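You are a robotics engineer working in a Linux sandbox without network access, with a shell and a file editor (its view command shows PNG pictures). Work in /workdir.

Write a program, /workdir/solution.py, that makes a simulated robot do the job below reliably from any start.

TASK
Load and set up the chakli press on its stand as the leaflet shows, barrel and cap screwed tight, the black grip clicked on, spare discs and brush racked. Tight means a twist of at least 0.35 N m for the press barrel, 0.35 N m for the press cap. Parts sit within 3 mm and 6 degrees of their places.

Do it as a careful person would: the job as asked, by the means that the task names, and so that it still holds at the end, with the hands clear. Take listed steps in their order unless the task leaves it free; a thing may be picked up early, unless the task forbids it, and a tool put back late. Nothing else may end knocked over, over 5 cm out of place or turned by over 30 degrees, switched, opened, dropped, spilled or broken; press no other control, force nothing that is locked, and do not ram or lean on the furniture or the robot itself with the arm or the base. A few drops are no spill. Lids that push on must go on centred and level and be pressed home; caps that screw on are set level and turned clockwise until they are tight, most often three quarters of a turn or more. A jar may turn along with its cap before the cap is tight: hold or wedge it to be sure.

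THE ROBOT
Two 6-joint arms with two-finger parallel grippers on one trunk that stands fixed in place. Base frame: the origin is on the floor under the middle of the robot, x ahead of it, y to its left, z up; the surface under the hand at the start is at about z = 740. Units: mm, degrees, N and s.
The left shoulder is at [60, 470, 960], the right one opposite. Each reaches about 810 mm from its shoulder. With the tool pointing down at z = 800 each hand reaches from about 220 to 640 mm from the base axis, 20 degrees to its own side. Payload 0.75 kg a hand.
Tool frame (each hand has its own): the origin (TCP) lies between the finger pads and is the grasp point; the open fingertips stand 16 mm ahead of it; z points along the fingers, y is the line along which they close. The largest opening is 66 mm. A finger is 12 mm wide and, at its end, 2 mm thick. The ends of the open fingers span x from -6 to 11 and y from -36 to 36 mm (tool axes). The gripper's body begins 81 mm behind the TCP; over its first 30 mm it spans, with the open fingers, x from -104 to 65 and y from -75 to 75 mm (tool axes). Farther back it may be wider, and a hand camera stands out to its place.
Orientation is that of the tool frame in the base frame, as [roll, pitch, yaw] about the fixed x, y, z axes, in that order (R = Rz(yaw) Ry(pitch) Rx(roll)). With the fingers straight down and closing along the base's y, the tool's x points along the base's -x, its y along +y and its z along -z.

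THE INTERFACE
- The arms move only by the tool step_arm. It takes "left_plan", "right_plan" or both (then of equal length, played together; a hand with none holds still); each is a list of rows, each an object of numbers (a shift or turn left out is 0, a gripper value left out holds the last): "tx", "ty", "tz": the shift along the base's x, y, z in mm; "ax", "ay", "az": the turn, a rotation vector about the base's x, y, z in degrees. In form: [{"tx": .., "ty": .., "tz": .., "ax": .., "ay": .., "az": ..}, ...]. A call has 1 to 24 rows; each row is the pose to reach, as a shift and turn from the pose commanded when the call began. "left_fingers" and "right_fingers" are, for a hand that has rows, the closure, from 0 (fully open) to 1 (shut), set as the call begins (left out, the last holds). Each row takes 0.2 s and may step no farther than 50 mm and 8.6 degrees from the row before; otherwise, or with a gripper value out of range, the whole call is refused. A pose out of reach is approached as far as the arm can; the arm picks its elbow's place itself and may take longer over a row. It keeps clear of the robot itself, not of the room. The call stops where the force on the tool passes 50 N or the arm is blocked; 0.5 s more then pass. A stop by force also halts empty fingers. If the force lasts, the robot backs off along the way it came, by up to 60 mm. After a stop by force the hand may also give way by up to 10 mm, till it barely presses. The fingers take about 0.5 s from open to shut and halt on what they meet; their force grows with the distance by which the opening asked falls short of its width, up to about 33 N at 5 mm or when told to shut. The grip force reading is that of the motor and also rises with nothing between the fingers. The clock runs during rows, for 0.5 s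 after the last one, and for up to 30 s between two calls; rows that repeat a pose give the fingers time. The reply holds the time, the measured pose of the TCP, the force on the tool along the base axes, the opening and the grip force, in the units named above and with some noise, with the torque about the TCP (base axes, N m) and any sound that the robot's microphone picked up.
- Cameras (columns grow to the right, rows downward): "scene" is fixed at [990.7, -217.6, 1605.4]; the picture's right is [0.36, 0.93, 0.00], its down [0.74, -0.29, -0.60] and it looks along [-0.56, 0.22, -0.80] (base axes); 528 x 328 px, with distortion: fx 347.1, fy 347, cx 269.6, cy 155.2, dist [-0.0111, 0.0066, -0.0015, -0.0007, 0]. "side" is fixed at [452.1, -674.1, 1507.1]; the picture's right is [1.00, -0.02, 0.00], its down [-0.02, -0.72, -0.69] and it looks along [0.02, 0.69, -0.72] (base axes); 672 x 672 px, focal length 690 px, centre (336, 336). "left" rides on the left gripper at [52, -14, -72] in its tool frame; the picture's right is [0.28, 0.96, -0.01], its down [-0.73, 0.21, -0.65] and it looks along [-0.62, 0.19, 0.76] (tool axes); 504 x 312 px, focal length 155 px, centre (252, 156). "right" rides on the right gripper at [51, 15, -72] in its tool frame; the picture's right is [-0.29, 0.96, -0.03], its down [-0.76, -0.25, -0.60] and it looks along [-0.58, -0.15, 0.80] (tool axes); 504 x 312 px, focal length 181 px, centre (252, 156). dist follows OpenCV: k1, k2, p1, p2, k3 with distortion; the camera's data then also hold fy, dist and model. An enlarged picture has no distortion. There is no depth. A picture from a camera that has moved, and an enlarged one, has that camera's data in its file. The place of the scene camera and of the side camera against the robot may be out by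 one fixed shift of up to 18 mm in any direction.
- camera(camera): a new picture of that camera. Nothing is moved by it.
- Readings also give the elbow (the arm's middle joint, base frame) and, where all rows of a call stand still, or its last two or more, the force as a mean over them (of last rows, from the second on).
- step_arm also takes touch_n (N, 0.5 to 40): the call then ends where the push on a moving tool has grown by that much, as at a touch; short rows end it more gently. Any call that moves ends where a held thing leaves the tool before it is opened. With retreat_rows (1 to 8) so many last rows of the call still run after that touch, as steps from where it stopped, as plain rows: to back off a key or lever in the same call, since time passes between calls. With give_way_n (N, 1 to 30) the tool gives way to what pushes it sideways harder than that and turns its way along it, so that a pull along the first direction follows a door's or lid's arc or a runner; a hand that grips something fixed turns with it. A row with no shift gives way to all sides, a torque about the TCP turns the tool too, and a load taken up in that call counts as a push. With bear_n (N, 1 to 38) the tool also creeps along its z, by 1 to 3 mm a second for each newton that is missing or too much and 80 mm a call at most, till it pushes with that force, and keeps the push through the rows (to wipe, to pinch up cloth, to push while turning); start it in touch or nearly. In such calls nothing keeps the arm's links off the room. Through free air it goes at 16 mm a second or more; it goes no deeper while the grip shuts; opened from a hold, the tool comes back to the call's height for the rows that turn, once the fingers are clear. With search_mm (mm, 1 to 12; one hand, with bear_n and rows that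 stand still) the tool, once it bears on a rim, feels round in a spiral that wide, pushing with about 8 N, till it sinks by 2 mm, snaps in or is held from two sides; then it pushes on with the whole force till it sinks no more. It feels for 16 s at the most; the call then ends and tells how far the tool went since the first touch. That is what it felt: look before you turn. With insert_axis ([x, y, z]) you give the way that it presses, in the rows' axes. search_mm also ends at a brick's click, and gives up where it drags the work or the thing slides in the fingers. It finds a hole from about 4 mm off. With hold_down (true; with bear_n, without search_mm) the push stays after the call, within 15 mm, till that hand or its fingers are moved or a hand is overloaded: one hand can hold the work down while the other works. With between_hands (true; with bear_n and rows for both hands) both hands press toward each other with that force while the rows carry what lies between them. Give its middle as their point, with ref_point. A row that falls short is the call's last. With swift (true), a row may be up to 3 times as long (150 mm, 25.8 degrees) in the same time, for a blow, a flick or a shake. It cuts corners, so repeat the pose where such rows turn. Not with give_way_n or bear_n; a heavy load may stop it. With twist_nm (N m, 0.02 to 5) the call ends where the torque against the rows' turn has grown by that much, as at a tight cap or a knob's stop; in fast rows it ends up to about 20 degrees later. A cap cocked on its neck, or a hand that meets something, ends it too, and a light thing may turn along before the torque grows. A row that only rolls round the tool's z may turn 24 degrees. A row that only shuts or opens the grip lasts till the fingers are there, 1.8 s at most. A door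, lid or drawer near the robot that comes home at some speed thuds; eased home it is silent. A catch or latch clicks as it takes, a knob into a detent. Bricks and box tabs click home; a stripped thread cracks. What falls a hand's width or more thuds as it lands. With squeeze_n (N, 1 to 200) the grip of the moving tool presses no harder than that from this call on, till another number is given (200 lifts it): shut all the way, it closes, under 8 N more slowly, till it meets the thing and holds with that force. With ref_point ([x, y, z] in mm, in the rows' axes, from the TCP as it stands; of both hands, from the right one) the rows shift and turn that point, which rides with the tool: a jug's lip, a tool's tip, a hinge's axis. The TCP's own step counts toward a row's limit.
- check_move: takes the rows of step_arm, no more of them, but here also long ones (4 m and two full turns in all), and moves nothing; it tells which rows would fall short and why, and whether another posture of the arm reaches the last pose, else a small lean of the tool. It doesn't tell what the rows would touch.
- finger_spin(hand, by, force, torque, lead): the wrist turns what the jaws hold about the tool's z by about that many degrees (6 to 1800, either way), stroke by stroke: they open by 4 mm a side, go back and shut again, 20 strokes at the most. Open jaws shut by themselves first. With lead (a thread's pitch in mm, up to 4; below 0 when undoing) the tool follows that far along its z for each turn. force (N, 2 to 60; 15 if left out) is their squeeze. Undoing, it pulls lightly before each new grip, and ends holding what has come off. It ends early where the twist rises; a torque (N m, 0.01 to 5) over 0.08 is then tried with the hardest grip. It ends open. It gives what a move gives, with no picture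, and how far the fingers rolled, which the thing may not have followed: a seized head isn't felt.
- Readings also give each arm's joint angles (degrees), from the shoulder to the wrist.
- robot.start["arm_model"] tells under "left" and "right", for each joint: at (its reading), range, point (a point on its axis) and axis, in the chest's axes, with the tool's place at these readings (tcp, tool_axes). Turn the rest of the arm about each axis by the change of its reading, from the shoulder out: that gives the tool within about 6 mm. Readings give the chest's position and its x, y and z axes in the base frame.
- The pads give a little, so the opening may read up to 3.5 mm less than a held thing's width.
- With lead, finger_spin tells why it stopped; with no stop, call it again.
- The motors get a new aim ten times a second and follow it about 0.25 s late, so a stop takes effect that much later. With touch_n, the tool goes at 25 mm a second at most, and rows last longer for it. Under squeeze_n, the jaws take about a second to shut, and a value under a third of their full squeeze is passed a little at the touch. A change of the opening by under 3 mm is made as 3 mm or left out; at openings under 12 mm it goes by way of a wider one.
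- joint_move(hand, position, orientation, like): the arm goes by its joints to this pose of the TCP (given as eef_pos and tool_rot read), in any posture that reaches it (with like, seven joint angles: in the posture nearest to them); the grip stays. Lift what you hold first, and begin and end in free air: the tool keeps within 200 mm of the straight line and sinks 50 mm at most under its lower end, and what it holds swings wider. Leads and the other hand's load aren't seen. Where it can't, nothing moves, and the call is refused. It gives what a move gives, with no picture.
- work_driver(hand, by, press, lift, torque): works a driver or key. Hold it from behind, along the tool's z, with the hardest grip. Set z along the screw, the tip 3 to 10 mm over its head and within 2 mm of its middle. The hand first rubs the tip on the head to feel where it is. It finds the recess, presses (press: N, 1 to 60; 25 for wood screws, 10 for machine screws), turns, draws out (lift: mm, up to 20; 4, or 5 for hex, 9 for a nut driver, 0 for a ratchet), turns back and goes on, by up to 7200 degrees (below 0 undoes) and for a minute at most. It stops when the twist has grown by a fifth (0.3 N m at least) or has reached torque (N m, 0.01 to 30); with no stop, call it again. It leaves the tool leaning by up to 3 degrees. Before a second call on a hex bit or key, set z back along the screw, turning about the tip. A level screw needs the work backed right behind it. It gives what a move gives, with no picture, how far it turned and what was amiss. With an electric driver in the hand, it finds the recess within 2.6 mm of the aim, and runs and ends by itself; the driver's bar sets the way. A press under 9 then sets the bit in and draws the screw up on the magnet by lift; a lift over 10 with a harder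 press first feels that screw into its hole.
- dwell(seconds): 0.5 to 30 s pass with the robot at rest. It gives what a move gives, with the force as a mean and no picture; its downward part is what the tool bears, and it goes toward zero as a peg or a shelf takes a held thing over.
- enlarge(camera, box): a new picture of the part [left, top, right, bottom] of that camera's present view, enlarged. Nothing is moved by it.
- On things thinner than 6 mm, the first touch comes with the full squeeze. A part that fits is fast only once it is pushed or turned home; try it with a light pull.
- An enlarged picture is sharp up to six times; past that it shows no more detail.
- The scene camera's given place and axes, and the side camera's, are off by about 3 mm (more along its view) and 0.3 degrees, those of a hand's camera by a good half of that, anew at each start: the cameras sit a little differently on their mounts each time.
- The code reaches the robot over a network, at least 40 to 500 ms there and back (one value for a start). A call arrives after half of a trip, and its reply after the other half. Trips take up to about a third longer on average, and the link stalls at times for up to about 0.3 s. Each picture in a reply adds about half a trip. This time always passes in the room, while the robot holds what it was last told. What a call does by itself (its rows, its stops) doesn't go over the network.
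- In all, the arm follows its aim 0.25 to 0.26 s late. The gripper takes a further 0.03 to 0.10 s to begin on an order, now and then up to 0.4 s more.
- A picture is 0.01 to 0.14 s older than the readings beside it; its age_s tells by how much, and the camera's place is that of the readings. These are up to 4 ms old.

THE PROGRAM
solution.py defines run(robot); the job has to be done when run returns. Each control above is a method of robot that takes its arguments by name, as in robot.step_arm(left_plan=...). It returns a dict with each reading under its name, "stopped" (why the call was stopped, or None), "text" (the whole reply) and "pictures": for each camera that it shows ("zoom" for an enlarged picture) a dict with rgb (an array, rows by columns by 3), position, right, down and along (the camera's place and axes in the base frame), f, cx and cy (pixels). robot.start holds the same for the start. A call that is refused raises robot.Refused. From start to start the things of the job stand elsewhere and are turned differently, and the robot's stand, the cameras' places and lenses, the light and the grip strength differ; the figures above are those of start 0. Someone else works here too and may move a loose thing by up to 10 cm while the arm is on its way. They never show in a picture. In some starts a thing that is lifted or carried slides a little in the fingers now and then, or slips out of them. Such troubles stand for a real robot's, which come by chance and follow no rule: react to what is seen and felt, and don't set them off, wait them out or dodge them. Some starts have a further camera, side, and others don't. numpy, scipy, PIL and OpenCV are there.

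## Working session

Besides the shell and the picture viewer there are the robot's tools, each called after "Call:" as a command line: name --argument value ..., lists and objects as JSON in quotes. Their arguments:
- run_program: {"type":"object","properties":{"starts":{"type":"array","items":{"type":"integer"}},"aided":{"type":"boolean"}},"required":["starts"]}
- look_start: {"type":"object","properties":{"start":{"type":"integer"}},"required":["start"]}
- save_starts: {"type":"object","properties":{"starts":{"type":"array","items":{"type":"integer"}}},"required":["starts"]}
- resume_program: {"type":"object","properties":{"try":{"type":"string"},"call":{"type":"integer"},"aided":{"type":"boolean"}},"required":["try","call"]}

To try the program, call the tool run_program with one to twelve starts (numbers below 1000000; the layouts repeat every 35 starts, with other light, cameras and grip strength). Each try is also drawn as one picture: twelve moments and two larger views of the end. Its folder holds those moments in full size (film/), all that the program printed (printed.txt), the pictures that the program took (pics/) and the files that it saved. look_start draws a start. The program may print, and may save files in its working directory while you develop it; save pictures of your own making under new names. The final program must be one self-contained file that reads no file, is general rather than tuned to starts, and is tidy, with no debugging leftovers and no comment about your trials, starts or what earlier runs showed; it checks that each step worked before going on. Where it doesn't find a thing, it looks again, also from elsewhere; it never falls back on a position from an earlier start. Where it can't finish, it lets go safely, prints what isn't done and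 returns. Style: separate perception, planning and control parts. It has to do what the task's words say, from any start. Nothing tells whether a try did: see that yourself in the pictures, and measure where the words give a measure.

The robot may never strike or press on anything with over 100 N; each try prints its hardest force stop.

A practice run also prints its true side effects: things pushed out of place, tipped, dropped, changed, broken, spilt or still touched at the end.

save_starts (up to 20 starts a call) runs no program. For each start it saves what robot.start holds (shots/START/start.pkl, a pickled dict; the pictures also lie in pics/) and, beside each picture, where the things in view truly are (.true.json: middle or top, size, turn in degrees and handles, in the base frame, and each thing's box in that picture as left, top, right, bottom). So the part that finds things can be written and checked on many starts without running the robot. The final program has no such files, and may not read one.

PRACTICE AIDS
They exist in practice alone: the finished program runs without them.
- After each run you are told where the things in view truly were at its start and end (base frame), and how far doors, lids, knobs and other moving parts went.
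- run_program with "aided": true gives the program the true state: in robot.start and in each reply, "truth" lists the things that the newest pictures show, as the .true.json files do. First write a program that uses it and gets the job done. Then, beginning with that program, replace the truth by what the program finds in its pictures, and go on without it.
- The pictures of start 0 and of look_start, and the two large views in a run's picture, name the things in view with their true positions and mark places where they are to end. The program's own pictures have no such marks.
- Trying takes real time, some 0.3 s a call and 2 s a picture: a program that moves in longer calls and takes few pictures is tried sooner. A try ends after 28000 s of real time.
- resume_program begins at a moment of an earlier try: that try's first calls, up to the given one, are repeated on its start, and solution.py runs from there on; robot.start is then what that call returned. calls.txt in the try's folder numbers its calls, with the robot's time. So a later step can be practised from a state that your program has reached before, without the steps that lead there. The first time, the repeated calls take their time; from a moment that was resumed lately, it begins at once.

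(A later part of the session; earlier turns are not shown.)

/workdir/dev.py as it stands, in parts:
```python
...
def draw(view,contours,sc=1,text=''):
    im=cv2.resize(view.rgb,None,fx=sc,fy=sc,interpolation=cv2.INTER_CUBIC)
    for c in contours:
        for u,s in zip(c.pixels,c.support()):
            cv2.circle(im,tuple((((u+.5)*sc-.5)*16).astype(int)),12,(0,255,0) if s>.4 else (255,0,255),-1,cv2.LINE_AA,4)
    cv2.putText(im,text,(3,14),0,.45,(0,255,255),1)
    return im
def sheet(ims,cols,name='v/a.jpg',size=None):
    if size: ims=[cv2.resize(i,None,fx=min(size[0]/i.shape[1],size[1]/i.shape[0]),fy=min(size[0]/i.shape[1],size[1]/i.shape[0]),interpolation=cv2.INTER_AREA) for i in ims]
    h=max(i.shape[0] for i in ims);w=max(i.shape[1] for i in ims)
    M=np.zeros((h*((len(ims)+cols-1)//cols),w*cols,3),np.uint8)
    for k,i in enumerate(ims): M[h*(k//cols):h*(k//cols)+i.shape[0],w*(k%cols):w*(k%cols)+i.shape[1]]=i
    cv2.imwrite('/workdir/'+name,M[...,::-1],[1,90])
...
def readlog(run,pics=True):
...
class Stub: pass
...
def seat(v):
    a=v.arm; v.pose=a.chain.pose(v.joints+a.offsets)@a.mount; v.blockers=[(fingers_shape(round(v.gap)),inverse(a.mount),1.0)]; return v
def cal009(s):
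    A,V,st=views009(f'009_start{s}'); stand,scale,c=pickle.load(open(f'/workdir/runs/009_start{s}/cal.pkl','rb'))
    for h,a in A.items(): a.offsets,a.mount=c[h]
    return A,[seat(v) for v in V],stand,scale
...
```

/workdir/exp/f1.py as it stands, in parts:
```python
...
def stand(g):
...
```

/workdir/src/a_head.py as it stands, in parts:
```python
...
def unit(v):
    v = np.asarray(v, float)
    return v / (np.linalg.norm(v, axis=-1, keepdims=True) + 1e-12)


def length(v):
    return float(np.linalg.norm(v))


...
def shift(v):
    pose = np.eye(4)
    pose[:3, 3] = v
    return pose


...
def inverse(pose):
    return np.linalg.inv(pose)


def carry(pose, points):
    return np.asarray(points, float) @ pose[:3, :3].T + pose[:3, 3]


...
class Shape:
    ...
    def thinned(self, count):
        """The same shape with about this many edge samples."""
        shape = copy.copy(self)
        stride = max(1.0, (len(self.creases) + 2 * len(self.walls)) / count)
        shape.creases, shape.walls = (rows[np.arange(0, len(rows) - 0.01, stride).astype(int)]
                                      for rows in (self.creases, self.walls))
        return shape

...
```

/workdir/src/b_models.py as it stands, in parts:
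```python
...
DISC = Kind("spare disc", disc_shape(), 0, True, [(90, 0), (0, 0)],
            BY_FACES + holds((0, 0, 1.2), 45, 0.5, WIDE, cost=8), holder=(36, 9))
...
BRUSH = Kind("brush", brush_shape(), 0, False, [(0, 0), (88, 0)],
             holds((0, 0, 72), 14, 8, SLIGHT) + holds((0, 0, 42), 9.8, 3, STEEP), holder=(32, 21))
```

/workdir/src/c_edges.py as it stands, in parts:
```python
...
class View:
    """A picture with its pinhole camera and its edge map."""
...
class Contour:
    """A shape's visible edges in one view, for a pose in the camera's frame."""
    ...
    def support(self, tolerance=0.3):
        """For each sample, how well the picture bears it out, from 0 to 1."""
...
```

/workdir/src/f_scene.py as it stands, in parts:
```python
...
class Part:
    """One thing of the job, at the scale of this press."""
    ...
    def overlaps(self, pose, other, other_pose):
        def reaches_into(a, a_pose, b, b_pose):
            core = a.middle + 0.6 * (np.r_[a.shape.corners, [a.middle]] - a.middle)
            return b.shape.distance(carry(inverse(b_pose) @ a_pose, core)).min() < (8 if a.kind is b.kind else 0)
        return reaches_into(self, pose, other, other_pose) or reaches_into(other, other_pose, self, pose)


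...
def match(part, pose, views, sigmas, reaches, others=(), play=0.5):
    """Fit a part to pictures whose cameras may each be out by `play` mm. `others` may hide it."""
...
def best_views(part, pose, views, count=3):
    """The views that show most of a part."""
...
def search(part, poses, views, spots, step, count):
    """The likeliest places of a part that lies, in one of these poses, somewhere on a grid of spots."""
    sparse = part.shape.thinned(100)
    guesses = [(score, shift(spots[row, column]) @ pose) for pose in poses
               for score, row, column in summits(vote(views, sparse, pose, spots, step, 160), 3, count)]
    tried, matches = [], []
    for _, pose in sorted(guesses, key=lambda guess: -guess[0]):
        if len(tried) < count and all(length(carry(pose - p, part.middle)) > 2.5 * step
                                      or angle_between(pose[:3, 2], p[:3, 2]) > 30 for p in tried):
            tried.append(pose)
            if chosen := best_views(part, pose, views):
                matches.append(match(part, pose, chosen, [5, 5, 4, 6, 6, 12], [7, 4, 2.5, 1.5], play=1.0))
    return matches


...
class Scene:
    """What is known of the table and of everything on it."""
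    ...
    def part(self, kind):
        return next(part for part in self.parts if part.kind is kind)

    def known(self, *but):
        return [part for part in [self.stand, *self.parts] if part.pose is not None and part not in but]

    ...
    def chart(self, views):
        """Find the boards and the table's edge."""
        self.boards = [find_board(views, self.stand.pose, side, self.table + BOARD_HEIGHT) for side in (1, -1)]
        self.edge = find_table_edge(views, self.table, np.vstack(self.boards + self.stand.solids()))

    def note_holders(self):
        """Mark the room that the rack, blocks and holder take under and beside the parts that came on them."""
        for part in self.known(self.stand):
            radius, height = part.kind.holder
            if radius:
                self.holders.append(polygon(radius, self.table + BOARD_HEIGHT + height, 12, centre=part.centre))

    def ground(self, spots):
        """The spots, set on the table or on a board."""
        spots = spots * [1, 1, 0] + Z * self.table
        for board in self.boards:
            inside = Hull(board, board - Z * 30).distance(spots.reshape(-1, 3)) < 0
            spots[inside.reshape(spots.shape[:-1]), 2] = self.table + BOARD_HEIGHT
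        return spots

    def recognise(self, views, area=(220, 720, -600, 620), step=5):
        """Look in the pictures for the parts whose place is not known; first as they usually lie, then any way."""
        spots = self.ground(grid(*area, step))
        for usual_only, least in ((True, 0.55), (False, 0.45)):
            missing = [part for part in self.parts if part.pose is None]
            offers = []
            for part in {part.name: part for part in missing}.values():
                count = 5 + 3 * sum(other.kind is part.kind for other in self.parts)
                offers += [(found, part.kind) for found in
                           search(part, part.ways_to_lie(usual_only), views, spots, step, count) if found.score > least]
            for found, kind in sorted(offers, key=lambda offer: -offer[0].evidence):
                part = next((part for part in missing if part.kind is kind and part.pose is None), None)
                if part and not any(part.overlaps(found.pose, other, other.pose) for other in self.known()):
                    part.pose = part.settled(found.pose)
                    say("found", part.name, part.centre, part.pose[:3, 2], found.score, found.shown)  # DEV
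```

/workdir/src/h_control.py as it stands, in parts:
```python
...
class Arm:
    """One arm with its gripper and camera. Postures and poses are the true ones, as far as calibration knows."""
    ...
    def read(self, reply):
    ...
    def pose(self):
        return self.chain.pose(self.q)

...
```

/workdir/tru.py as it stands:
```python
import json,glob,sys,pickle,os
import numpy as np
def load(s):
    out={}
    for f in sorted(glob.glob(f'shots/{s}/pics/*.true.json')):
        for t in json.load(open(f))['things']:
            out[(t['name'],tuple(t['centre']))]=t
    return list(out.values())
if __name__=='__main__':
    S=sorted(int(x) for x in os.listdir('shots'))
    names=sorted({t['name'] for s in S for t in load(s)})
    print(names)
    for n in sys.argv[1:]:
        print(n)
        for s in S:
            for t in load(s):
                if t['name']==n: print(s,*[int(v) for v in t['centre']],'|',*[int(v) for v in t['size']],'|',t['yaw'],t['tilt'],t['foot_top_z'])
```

Call:
run_program --starts '[8,13,15,33]' --aided true

```text
start 8: the program ran to its end; ended at 172 s after 83 calls; force stops 0; side effects: none; picture: runs/010_start8/film.png
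truly, at the start (base frame, mm): press stand middle [430.0, -9.0, 760.0], turned 97.0 degrees; steel press disc middle [486.0, -306.0, 772.0], turned 97.0 degrees; steel press disc middle [517.0, -302.0, 772.0], turned 97.0 degrees; steel press disc middle [548.0, -299.0, 772.0], turned 97.0 degrees; steel press disc middle [579.0, -295.0, 772.0], turned 97.0 degrees; steel press disc middle [610.0, -291.0, 772.0], turned 97.0 degrees; steel press disc middle [640.0, -288.0, 772.0], turned 97.0 degrees; six sided press ring middle [545.0, 168.0, 757.0], turned 145.0 degrees; brass star disc middle [437.0, -213.0, 759.0], turned 95.0 degrees; dough roll middle [358.0, 338.0, 778.0], turned -106.0 degrees; press plunger middle [427.0, 146.0, 793.0], turned -111.0 degrees; steel wing grip middle [377.0, 237.0, 758.0], turned 85.0 degrees; blue disc brush middle [588.0, -190.0, 793.0], turned 14.0 degrees; press barrel middle [511.0, 281.0, 775.0], turned -171.0 degrees; press cap middle [467.0, 197.0, 762.0], turned -59.0 degrees; black palm grip middle [493.0, -195.0, 763.0], turned -41.0 degrees
truly, at the end (base frame, mm): press stand middle [430.0, -9.0, 760.0], turned 97.0 degrees; steel press disc middle [486.0, -306.0, 772.0], turned 97.0 degrees; steel press disc middle [517.0, -302.0, 772.0], turned 97.0 degrees; steel press disc middle [548.0, -299.0, 772.0], turned 97.0 degrees; steel press disc middle [579.0, -295.0, 772.0], turned 97.0 degrees; steel press disc middle [610.0, -291.0, 772.0], turned 97.0 degrees; steel press disc middle [640.0, -288.0, 772.0], turned 97.0 degrees; six sided press ring middle [545.0, 168.0, 757.0], turned 145.0 degrees; brass star disc middle [437.0, -213.0, 759.0], turned 95.0 degrees; dough roll middle [358.0, 338.0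, 778.0], turned -106.0 degrees; press plunger middle [427.0, 146.0, 793.0], turned -111.0 degrees; steel wing grip middle [377.0, 237.0, 758.0], turned 85.0 degrees; blue disc brush middle [588.0, -190.0, 793.0], turned 14.0 degrees; press barrel middle [511.0, 281.0, 775.0], turned -171.0 degrees; press cap middle [467.0, 197.0, 762.0], turned -59.0 degrees; black palm grip middle [493.0, -195.0, 763.0], turned -41.0 degrees

start 13: the program ran to its end; ended at 162 s after 83 calls; force stops 0; side effects: none; picture: runs/010_start13/film.png
truly, at the start (base frame, mm): press stand middle [421.0, -86.0, 755.0], turned -7.0 degrees; steel press disc middle [320.0, -444.0, 766.0], turned 86.0 degrees; steel press disc middle [368.0, -440.0, 766.0], turned 92.0 degrees; steel press disc middle [397.0, -439.0, 766.0], turned 92.0 degrees; steel press disc middle [426.0, -439.0, 766.0], turned 92.0 degrees; steel press disc middle [455.0, -438.0, 766.0], turned 92.0 degrees; steel press disc middle [484.0, -437.0, 766.0], turned 92.0 degrees; six sided press ring middle [516.0, 109.0, 754.0], turned -130.0 degrees; brass star disc middle [297.0, -347.0, 754.0], turned 119.0 degrees; dough roll middle [326.0, 71.0, 773.0], turned -159.0 degrees; press plunger middle [349.0, 310.0, 788.0], turned -141.0 degrees; steel wing grip middle [317.0, 200.0, 756.0], turned 92.0 degrees; blue disc brush middle [446.0, -344.0, 785.0], turned -29.0 degrees; press barrel middle [512.0, 190.0, 771.0], turned -26.0 degrees; press cap middle [418.0, 111.0, 759.0], turned 21.0 degrees; black palm grip middle [374.0, -340.0, 757.0], turned -88.0 degrees
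truly, at the end (base frame, mm): press stand middle [421.0, -86.0, 755.0], turned -7.0 degrees; steel press disc middle [320.0, -444.0, 766.0], turned 86.0 degrees; steel press disc middle [368.0, -440.0, 766.0], turned 92.0 degrees; steel press disc middle [397.0, -439.0, 766.0], turned 92.0 degrees; steel press disc middle [426.0, -439.0, 766.0], turned 92.0 degrees; steel press disc middle [455.0, -438.0, 766.0], turned 92.0 degrees; steel press disc middle [484.0, -437.0, 766.0], turned 92.0 degrees; six sided press ring middle [516.0, 109.0, 754.0], turned -130.0 degrees; brass star disc middle [297.0, -347.0, 754.0], turned 119.0 degrees; dough roll middle [326.0, 71.0, 773.0], turned -159.0 degrees; press plunger middle [349.0, 310.0, 788.0], turned -141.0 degrees; steel wing grip middle [317.0, 200.0, 756.0], turned 92.0 degrees; blue disc brush middle [446.0, -344.0, 785.0], turned -29.0 degrees; press barrel middle [512.0, 190.0, 771.0], turned -26.0 degrees; press cap middle [418.0, 111.0, 759.0], turned 21.0 degrees; black palm grip middle [374.0, -340.0, 757.0], turned -88.0 degrees

start 15: the program ran to its end; ended at 163 s after 83 calls; force stops 0; side effects: none; picture: runs/010_start15/film.png
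truly, at the start (base frame, mm): press stand middle [555.0, -115.0, 756.0], turned -1.0 degrees; steel press disc middle [427.0, -414.0, 767.0], turned 97.0 degrees; steel press disc middle [476.0, -394.0, 768.0], turned 98.0 degrees; steel press disc middle [506.0, -390.0, 768.0], turned 98.0 degrees; steel press disc middle [537.0, -386.0, 768.0], turned 98.0 degrees; steel press disc middle [568.0, -381.0, 768.0], turned 98.0 degrees; steel press disc middle [618.0, -360.0, 767.0], turned 103.0 degrees; six sided press ring middle [583.0, 154.0, 754.0], turned -3.0 degrees; brass star disc middle [394.0, -311.0, 755.0], turned 107.0 degrees; dough roll middle [382.0, 312.0, 774.0], turned 62.0 degrees; press plunger middle [650.0, 292.0, 777.0], turned 3.0 degrees; steel wing grip middle [379.0, 199.0, 756.0], turned 114.0 degrees; blue disc brush middle [570.0, -284.0, 788.0], turned -69.0 degrees; press barrel middle [574.0, 311.0, 772.0], turned 94.0 degrees; press cap middle [568.0, 18.0, 746.0], turned -82.0 degrees; black palm grip middle [471.0, -303.0, 758.0], turned 108.0 degrees
truly, at the end (base frame, mm): press stand middle [555.0, -115.0, 756.0], turned -1.0 degrees; steel press disc middle [427.0, -414.0, 767.0], turned 97.0 degrees; steel press disc middle [476.0, -394.0, 768.0], turned 98.0 degrees; steel press disc middle [506.0, -390.0, 768.0], turned 98.0 degrees; steel press disc middle [537.0, -386.0, 768.0], turned 98.0 degrees; steel press disc middle [568.0, -381.0, 768.0], turned 98.0 degrees; steel press disc middle [618.0, -360.0, 767.0], turned 103.0 degrees; six sided press ring middle [583.0, 154.0, 754.0], turned -3.0 degrees; brass star disc middle [394.0, -311.0, 755.0], turned 107.0 degrees; dough roll middle [382.0, 312.0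, 774.0], turned 62.0 degrees; press plunger middle [650.0, 292.0, 777.0], turned 3.0 degrees; steel wing grip middle [379.0, 199.0, 756.0], turned 114.0 degrees; blue disc brush middle [570.0, -284.0, 788.0], turned -69.0 degrees; press barrel middle [574.0, 311.0, 772.0], turned 94.0 degrees; press cap middle [568.0, 18.0, 746.0], turned -82.0 degrees; black palm grip middle [471.0, -303.0, 758.0], turned 108.0 degrees

start 33: the program ran to its end; ended at 160 s after 83 calls; force stops 0; side effects: none; picture: runs/010_start33/film.png
truly, at the start (base frame, mm): press stand middle [377.0, 43.0, 761.0], turned -4.0 degrees; steel press disc middle [384.0, -268.0, 773.0], turned 95.0 degrees; steel press disc middle [414.0, -265.0, 773.0], turned 95.0 degrees; steel press disc middle [444.0, -262.0, 773.0], turned 95.0 degrees; steel press disc middle [474.0, -260.0, 773.0], turned 95.0 degrees; steel press disc middle [504.0, -257.0, 773.0], turned 95.0 degrees; steel press disc middle [534.0, -254.0, 773.0], turned 95.0 degrees; six sided press ring middle [544.0, 175.0, 760.0], turned 4.0 degrees; brass star disc middle [333.0, -175.0, 760.0], turned -81.0 degrees; dough roll middle [278.0, 199.0, 767.0], turned -64.0 degrees; press plunger middle [540.0, 261.0, 795.0], turned 124.0 degrees; steel wing grip middle [362.0, 322.0, 762.0], turned 72.0 degrees; blue disc brush middle [494.0, -176.0, 793.0], turned -129.0 degrees; press barrel middle [588.0, 404.0, 773.0], turned 78.0 degrees; press cap middle [451.0, 236.0, 765.0], turned 81.0 degrees; black palm grip middle [415.0, -193.0, 764.0], turned -125.0 degrees
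truly, at the end (base frame, mm): press stand middle [377.0, 43.0, 761.0], turned -4.0 degrees; steel press disc middle [384.0, -268.0, 773.0], turned 95.0 degrees; steel press disc middle [414.0, -265.0, 773.0], turned 95.0 degrees; steel press disc middle [444.0, -262.0, 773.0], turned 95.0 degrees; steel press disc middle [474.0, -260.0, 773.0], turned 95.0 degrees; steel press disc middle [504.0, -257.0, 773.0], turned 95.0 degrees; steel press disc middle [534.0, -254.0, 773.0], turned 95.0 degrees; six sided press ring middle [544.0, 175.0, 760.0], turned 4.0 degrees; brass star disc middle [333.0, -175.0, 760.0], turned -81.0 degrees; dough roll middle [278.0, 199.0, 767.0], turned -64.0 degrees; press plunger middle [540.0, 261.0, 795.0], turned 124.0 degrees; steel wing grip middle [362.0, 322.0, 762.0], turned 72.0 degrees; blue disc brush middle [494.0, -176.0, 793.0], turned -129.0 degrees; press barrel middle [588.0, 404.0, 773.0], turned 78.0 degrees; press cap middle [451.0, 236.0, 765.0], turned 81.0 degrees; black palm grip middle [415.0, -193.0, 764.0], turned -125.0 degrees
```

```bash
cd /workdir && cut -c1-110 runs/010_start15/log.txt; for s in 8 13 33; do echo $s; grep -E "found|edge|END" runs/010_start$s/log.txt | cut -d']' -f2,4 | tr -s ' ' | sed 's/found //' | tr '\n' ';'; done; ls runs/010_start8
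```

```text
[7 11s cpu1] fingers left 0.86 [ 2.52  0.2  -0.02  0.19 -0.03 -0.  ]
[9 15s cpu2] stand view left 0.91 [447] [-3.58  5.05  6.85 -0.76  0.07  3.84]
[11 20s cpu2] stand view left 0.91 [502] [ 3.81  3.18 -1.57  0.42 -0.44  0.18]
[13 22s cpu3] stand view left 0.89 [417] [ 0.33 -0.58 -2.42  0.05  0.06 -0.03]
[15 27s cpu3] stand view left 0.87 [422] [ 0.3  -0.87  0.31 -0.12 -0.06 -0.02]
[17 31s cpu3] stand view left 0.93 [363] [-0.07 -0.14  0.14  0.08  0.1   0.06]
[20 38s cpu3] stand view left 0.88 [408] [ 0.11  0.06  0.05 -0.01  0.04  0.03]
[22 42s cpu3] stand view left 0.9 [360] [ 0.25  0.14  0.09  0.13 -0.04  0.07]
[24 46s cpu3] stand view left 0.9 [347] [ 0.33 -0.17  0.32  0.13 -0.    0.02]
[32 62s cpu4] fingers right 0.87 [-1.58 -1.62  3.57 -0.08  0.04 -0.  ]
[34 66s cpu4] stand view right 0.89 [497] [-1.79 -8.31 -6.68 -1.1   0.98  0.49]
[36 69s cpu4] stand view right 0.88 [419] [ 0.2  -0.08 -0.98 -0.42 -0.1  -0.4 ]
[38 74s cpu4] stand view right 0.88 [474] [ 0.55 -0.05  0.06 -0.25 -0.12 -0.11]
[40 78s cpu5] stand view right 0.88 [398] [-0.1  -0.26  0.05 -0.37 -0.1  -0.06]
[43 85s cpu5] stand view right 0.85 [473] [-0.77 -0.05  0.06 -0.05  0.13  0.06]
[45 89s cpu5] stand view right 0.89 [419] [-0.08  0.15  0.14 -0.07 -0.   -0.04]
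[47 93s cpu5] stand view right 0.88 [431] [ 0.01 -0.08 -0.07 -0.04 -0.11 -0.1 ]
[81 140s cpu7] table edge 0.81 300.81 -0.5
[81 140s cpu25] found wing grip [377.86 203.05 755.92] [0. 0. 1.] 0.76 752.5
[81 140s cpu25] found barrel [572.14 316.13 770.22] [ 0.08 -0.99  0.07] 0.73 830.0
[81 140s cpu25] found ring [581.49 159.58 754.35] [0. 0. 1.] 0.71 785.0
[81 140s cpu25] found cap [569.29  22.64 745.23] [ 0. -0.  1.] 0.74 622.5
[81 140s cpu25] found star disc [ 397.18 -308.14  755.97] [0. 0. 1.] 0.86 300
[81 140s cpu25] found black grip [ 475.13 -299.77  752.31] [ 0. -0.  1.] 0.85 297.5
[81 140s cpu25] found dough [380.16 316.28 773.04] [0. 0. 1.] 0.78 400.0
[81 140s cpu25] found plunger [647.4  298.2  777.76] [0. 0. 1.] 0.7 532.5
[81 140s cpu25] found spare disc [ 431.17 -410.91  766.42] [ 0.99  0.12 -0.  ] 0.68 222
[81 140s cpu25] found brush [ 715.02 -316.18  776.44] [ 0.45 -0.04  0.89] 0.68 192.5
[81 140s cpu25] found spare disc [ 541.3  -381.59  767.65] [0.99 0.16 0.  ] 0.65 224
[81 140s cpu25] found spare disc [229.65 136.39 753.67] [ 0.01  1.   -0.  ] 0.67 194
[81 140s cpu25] found spare disc [ 479.82 -391.04  767.68] [0.99 0.15 0.  ] 0.62 222
[81 140s cpu25] found spare disc [ 622.08 -354.5   766.82] [0.97 0.23 0.  ] 0.6 224
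[81 140s cpu25] found spare disc [ 572.12 -376.4   767.88] [0.99 0.15 0.  ] 0.58 224
[83 163s cpu25] END mem 182
8
 table edge 0.78 286.5 6.5; barrel [511.72 284.38 771.61] 0.74 827.5; wing grip [376.8 240.09 757.37] 0.74 765.0; star disc [ 438.39 -210.63 759.78] 0.91 300; ring [545.18 170.54 756.22] 0.73 732.5; black grip [ 495.79 -193.66 756.19] 0.89 297.5; dough [358.42 340.56 775.06] 0.78 335.0; cap [467.83 199.41 760.51] 0.66 625.0; plunger [427.13 148.55 794.85] 0.66 527.5; brush [ 591.9 -186.96 788.75] 0.72 327.5; spare disc [ 488.64 -303.34 771.61] 0.8 200; spare disc [ 643.98 -283.2 770.26] 0.68 224; spare disc [ 519.74 -299.7 771.68] 0.67 224; spare disc [ 581.48 -291.7 770.51] 0.66 224; spare disc [ 550.69 -295.72 771.45] 0.62 224; spare disc [ 280.46 -587.68 759.64] 0.63 188; END mem 184;13
 table edge 0.61 208.03 -5.0; wing grip [322.49 198.11 757.11] 0.83 842.5; barrel [518.21 187.63 766.3 ] 0.73 790.0; ring [519.38 106.41 753.74] 0.74 755.0; dough [330.28 68.74 772.07] 0.87 295.0; black grip [ 376.7 -343.22 750.72] 0.79 300.0; star disc [ 298.28 -350.06 753.99] 0.77 300; cap [423.65 108.55 756.26] 0.62 645.0; plunger [356.02 309.42 785.49] 0.64 535.0; spare disc [ 668.71 -180.46 755.1 ] 0.79 186; brush [ 448.12 -348.34 784.32] 0.68 305.0; spare disc [ 427.98 -442.77 765.32] 0.69 224; spare disc [ 457.34 -441.16 767.21] 0.68 224; spare disc [ 369.87 -443.93 765.31] 0.67 224; spare disc [ 645.3 -213.99 754.41] 0.64 192; spare disc [ 486.23 -440.63 765.43] 0.62 224; END mem 184;33
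 table edge 0.65 221.23 -1.5; barrel [581.3 406.62 773.23] 0.76 825.0; ring [539.13 178.32 761.41] 0.75 785.0; wing grip [356.39 323.48 764.44] 0.76 750.0; star disc [ 331.76 -172.25 761.52] 0.91 308; dough [274.24 201.1 766.86] 0.8 395.0; cap [446.4 238.59 765.63] 0.69 627.5; black grip [ 413.98 -189.46 760.29] 0.85 252.5; brush [ 492.9 -172.19 793.11] 0.72 322.5; plunger [534.74 263.66 796.65] 0.64 537.5; spare disc [ 534.03 -249.65 772.72] 0.71 224; spare disc [ 413.05 -261.88 773.06] 0.69 224; spare disc [ 473.61 -255.77 773.05] 0.68 224; spare disc [ 383.26 -264.69 774.01] 0.67 208; spare disc [ 503.69 -252.76 773.85] 0.64 212; spare disc [337.35 199.19 758.53] 0.65 200; END mem 182;calls.txt
film
film.png
log.pkl
log.txt
pics
printed.txt
solution.py
```

```bash
cd /workdir && python - <<'E'
p='src/f_scene.py'; s=open(p).read()
s=s.replace('''                matches.append(match(part, pose, chosen, [5, 5, 4, 6, 6, 12], [7, 4, 2.5, 1.5], play=1.0))
    return matches
''','''                found = match(part, pose, chosen, [5, 5, 4, 6, 6, 12], [7, 4, 2.5, 1.5], play=1.0)
                found.score -= max(0.0, echo(part, found.pose, chosen) - 0.25)
                matches.append(found)
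    return matches


def echo(part, pose, views):
    """How well a part also fits when slid on by its own size: so it does where only a long edge was matched."""
    size, sparse = np.ptp(part.shape.corners, axis=0).max(), part.shape.thinned(100)
    ways = [sign * way for way in (pose[:3, 2], unit(np.cross(pose[:3, 2] + 1e-3 * X, Z))) for sign in (1, -1)]
    supports = [np.concatenate([Contour(view, sparse, inverse(view.pose) @ shift(way * size) @ pose).support(0.9)
                                for view in views]) for way in ways]
    return max(support.sum() / (len(support) + 10) for support in supports)
''')
s=s.replace('''                if part and not any(part.overlaps(found.pose, other, other.pose) for other in self.known()):''','''                if part and self.plausible(part, found.pose):''')
s=s.replace('''    def recognise(self''','''    def plausible(self, part, pose):
        """Whether a part could be at a pose: over the table, not sunk into it, and clear of the other parts."""
        sunk = self.ground(carry(pose, [part.middle]))[0, 2] - carry(pose, part.shape.corners)[:, 2].min()
        return (carry(inverse(self.edge) @ pose, part.middle)[0] > 0 and sunk < 6 + 10 * (part.kind is not DISC)
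                and not any(part.overlaps(pose, other, other.pose) for other in self.known(part)))

    def recognise(self''')
s=s.replace("count = 5 + 3 * sum","count = 4 + 5 * sum")
open(p,'w').write(s)
open('dev.py','a').write('''
def replay(run):
    """arms (calibrated as logged), views with .n (call number) and .arm, notes"""
    V=[];N={};i=-1
    for n,k,r in readlog(run):
        if n=='note': N.setdefault(k,[]).append((i,*r)); continue
        i+=1
        if n=='start': rb=Stub(); rb.start=r; A={h:Arm(rb,h) for h in('left','right')}; N['start']=r
        if 'left_eef_pos' in r: last=r
        if n=='enlarge' and k['camera'] in A:
            a=A[k['camera']]; a.read(last); v=View(r['pictures']['zoom']); v.arm=a; v.joints=a.measured; v.gap=a.gap; v.n=i; v.truth=r.get('truth'); V.append(v)
    for h,a in A.items(): a.offsets,a.mount=N['cal'][0][3][h]
    return A,[v.arm.seat(v) for v in V],N
''')
E
cat > exp/g4.py <<'E'
import sys; sys.path.insert(0,'/workdir')
import dev
from dev import *
import tru
for run in sys.argv[1:]:
    s=int(run.split('start')[1])
    if run<'010': A,V,stand,scale=cal009(s); SV=[v for v in V if v.tag=='survey']
    else: A,V,N=replay(run); i,stand,scale,_=N['cal'][0]; SV=[v for v in V if i<v.n<=N['scene'][0][0]]
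    t0=time.process_time(); sco={}
    dev.say=lambda *a: sco.setdefault(a[1][:5],[]).append(round(a[4],2)) if a[0]=='found' else 0
    sc=Scene(stand,scale); sc.chart(SV); t1=time.process_time(); sc.recognise(SV); sc.note_holders(); t2=time.process_time()
    T=tru.load(s%35); C=np.array([t['centre'] for t in T]); off=[t for t in T if t['name']=='press stand'][0]['centre']-sc.stand.centre
    bad=[(p.name,p.pose is not None and p.centre) for p in sc.parts if p.pose is None or np.linalg.norm(C-off-p.centre,axis=1).min()>10 or p.name.split()[0].replace('spare','steel') not in T[np.linalg.norm(C-p.centre,axis=1).argmin()]['name']]
    print(run,f'{t2-t1:.0f}s',bad,sco['spare'],sco.get('brush'),flush=True)
    pickle.dump((stand,scale,sc.boards,sc.edge,[p.pose for p in sc.parts]),open(f'runs/{run}/scene.pkl','wb'))
E
(python exp/g4.py 010_start{8,13} 009_start{1,8,25,2,10} & python exp/g4.py 010_start{15,33} 009_start{19,21,17,22,32}; wait)
```

```text
010_start8 16s [] [0.8, 0.68, 0.67, 0.62, np.float64(0.61), 0.6] [0.72]
010_start15 17s [('brush', array([ 715.02, -316.18,  776.44]))] [0.68, 0.65, np.float64(0.62), 0.6, 0.58, 0.58] [0.68]
010_start13 16s [('spare disc', array([ 645.3 , -213.99,  754.41])), ('spare disc', array([ 668.71, -180.46,  755.1 ]))] [0.69, 0.68, 0.62, 0.62, np.float64(0.63), np.float64(0.61)] [0.68]
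010_start33 17s [] [0.71, 0.69, 0.68, 0.67, 0.64, 0.61] [0.72]
009_start1 32s [] [0.71, 0.68, 0.63, 0.58, np.float64(0.56), 0.52] [0.58]
009_start19 37s [('brush', array([ 657.98, -151.03,  753.33]))] [np.float64(0.68), 0.68, 0.68, 0.67, 0.67, 0.62] [0.53]
009_start8 25s [] [0.66, 0.65, 0.65, 0.61, 0.58, 0.56] [0.73]
009_start21 29s [('spare disc', array([ 318.26, -575.47,  768.94]))] [0.68, 0.62, 0.57, 0.57, 0.54, np.float64(0.51)] [0.69]
009_start25 29s [] [np.float64(0.68), 0.67, np.float64(0.64), np.float64(0.64), 0.61, 0.59] [0.76]
009_start17 34s [] [0.66, 0.66, 0.6, 0.59, 0.59, 0.57] [0.75]
009_start2 42s [] [0.63, np.float64(0.6), 0.59, 0.57, np.float64(0.55), 0.54] [0.72]
009_start22 33s [] [0.74, 0.7, 0.7, np.float64(0.65), np.float64(0.62), 0.61] [0.72]
009_start32 28s [] [0.65, 0.62, np.float64(0.62), 0.58, 0.58, 0.57] [np.float64(0.67)]
009_start10 38s [] [0.67, 0.66, 0.66, 0.65, 0.64, 0.6] [0.72]
```

```bash
cd /workdir && cat > /tmp/c.py <<'E'
import sys; sys.path.insert(0,'/workdir')
from dev import *
ims=[]
for run,kind,xy in (('010_start15',BRUSH,(715,-316)),('010_start13',DISC,(645,-214)),('010_start13',DISC,(668,-180))):
    A,V,N=replay(run); i,stand,scale,_=N['cal'][0]; SV=[v for v in V if i<v.n<=N['scene'][0][0]]
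    PS=pickle.load(open(f'runs/{run}/scene.pkl','rb'))[-1]; p=Part(kind,scale); P=min(PS,key=lambda P:length(carry(P,p.middle)[:2]-xy))
    vs=best_views(p,P,SV); print(len(vs))
    ims+=[draw(v,[Contour(v,p.shape,inverse(v.pose)@P)],text=run) for v in vs[:1]]
    if kind is BRUSH:
        P=shift([574,-280,745]); vs=best_views(p,P,SV); m=match(p,P,vs,[5,5,4,6,6,12],[7,4,2.5,1.5],play=1); print(m.score,m.pose[:3,3])
        ims+=[draw(v,[Contour(v,p.shape,inverse(v.pose)@m.pose)],text=run) for v in vs]
sheet(ims,3)
E
python /tmp/c.py
```

```text
1
0.6014842227693501 [ 574.72 -278.85  744.25]
2
2
```

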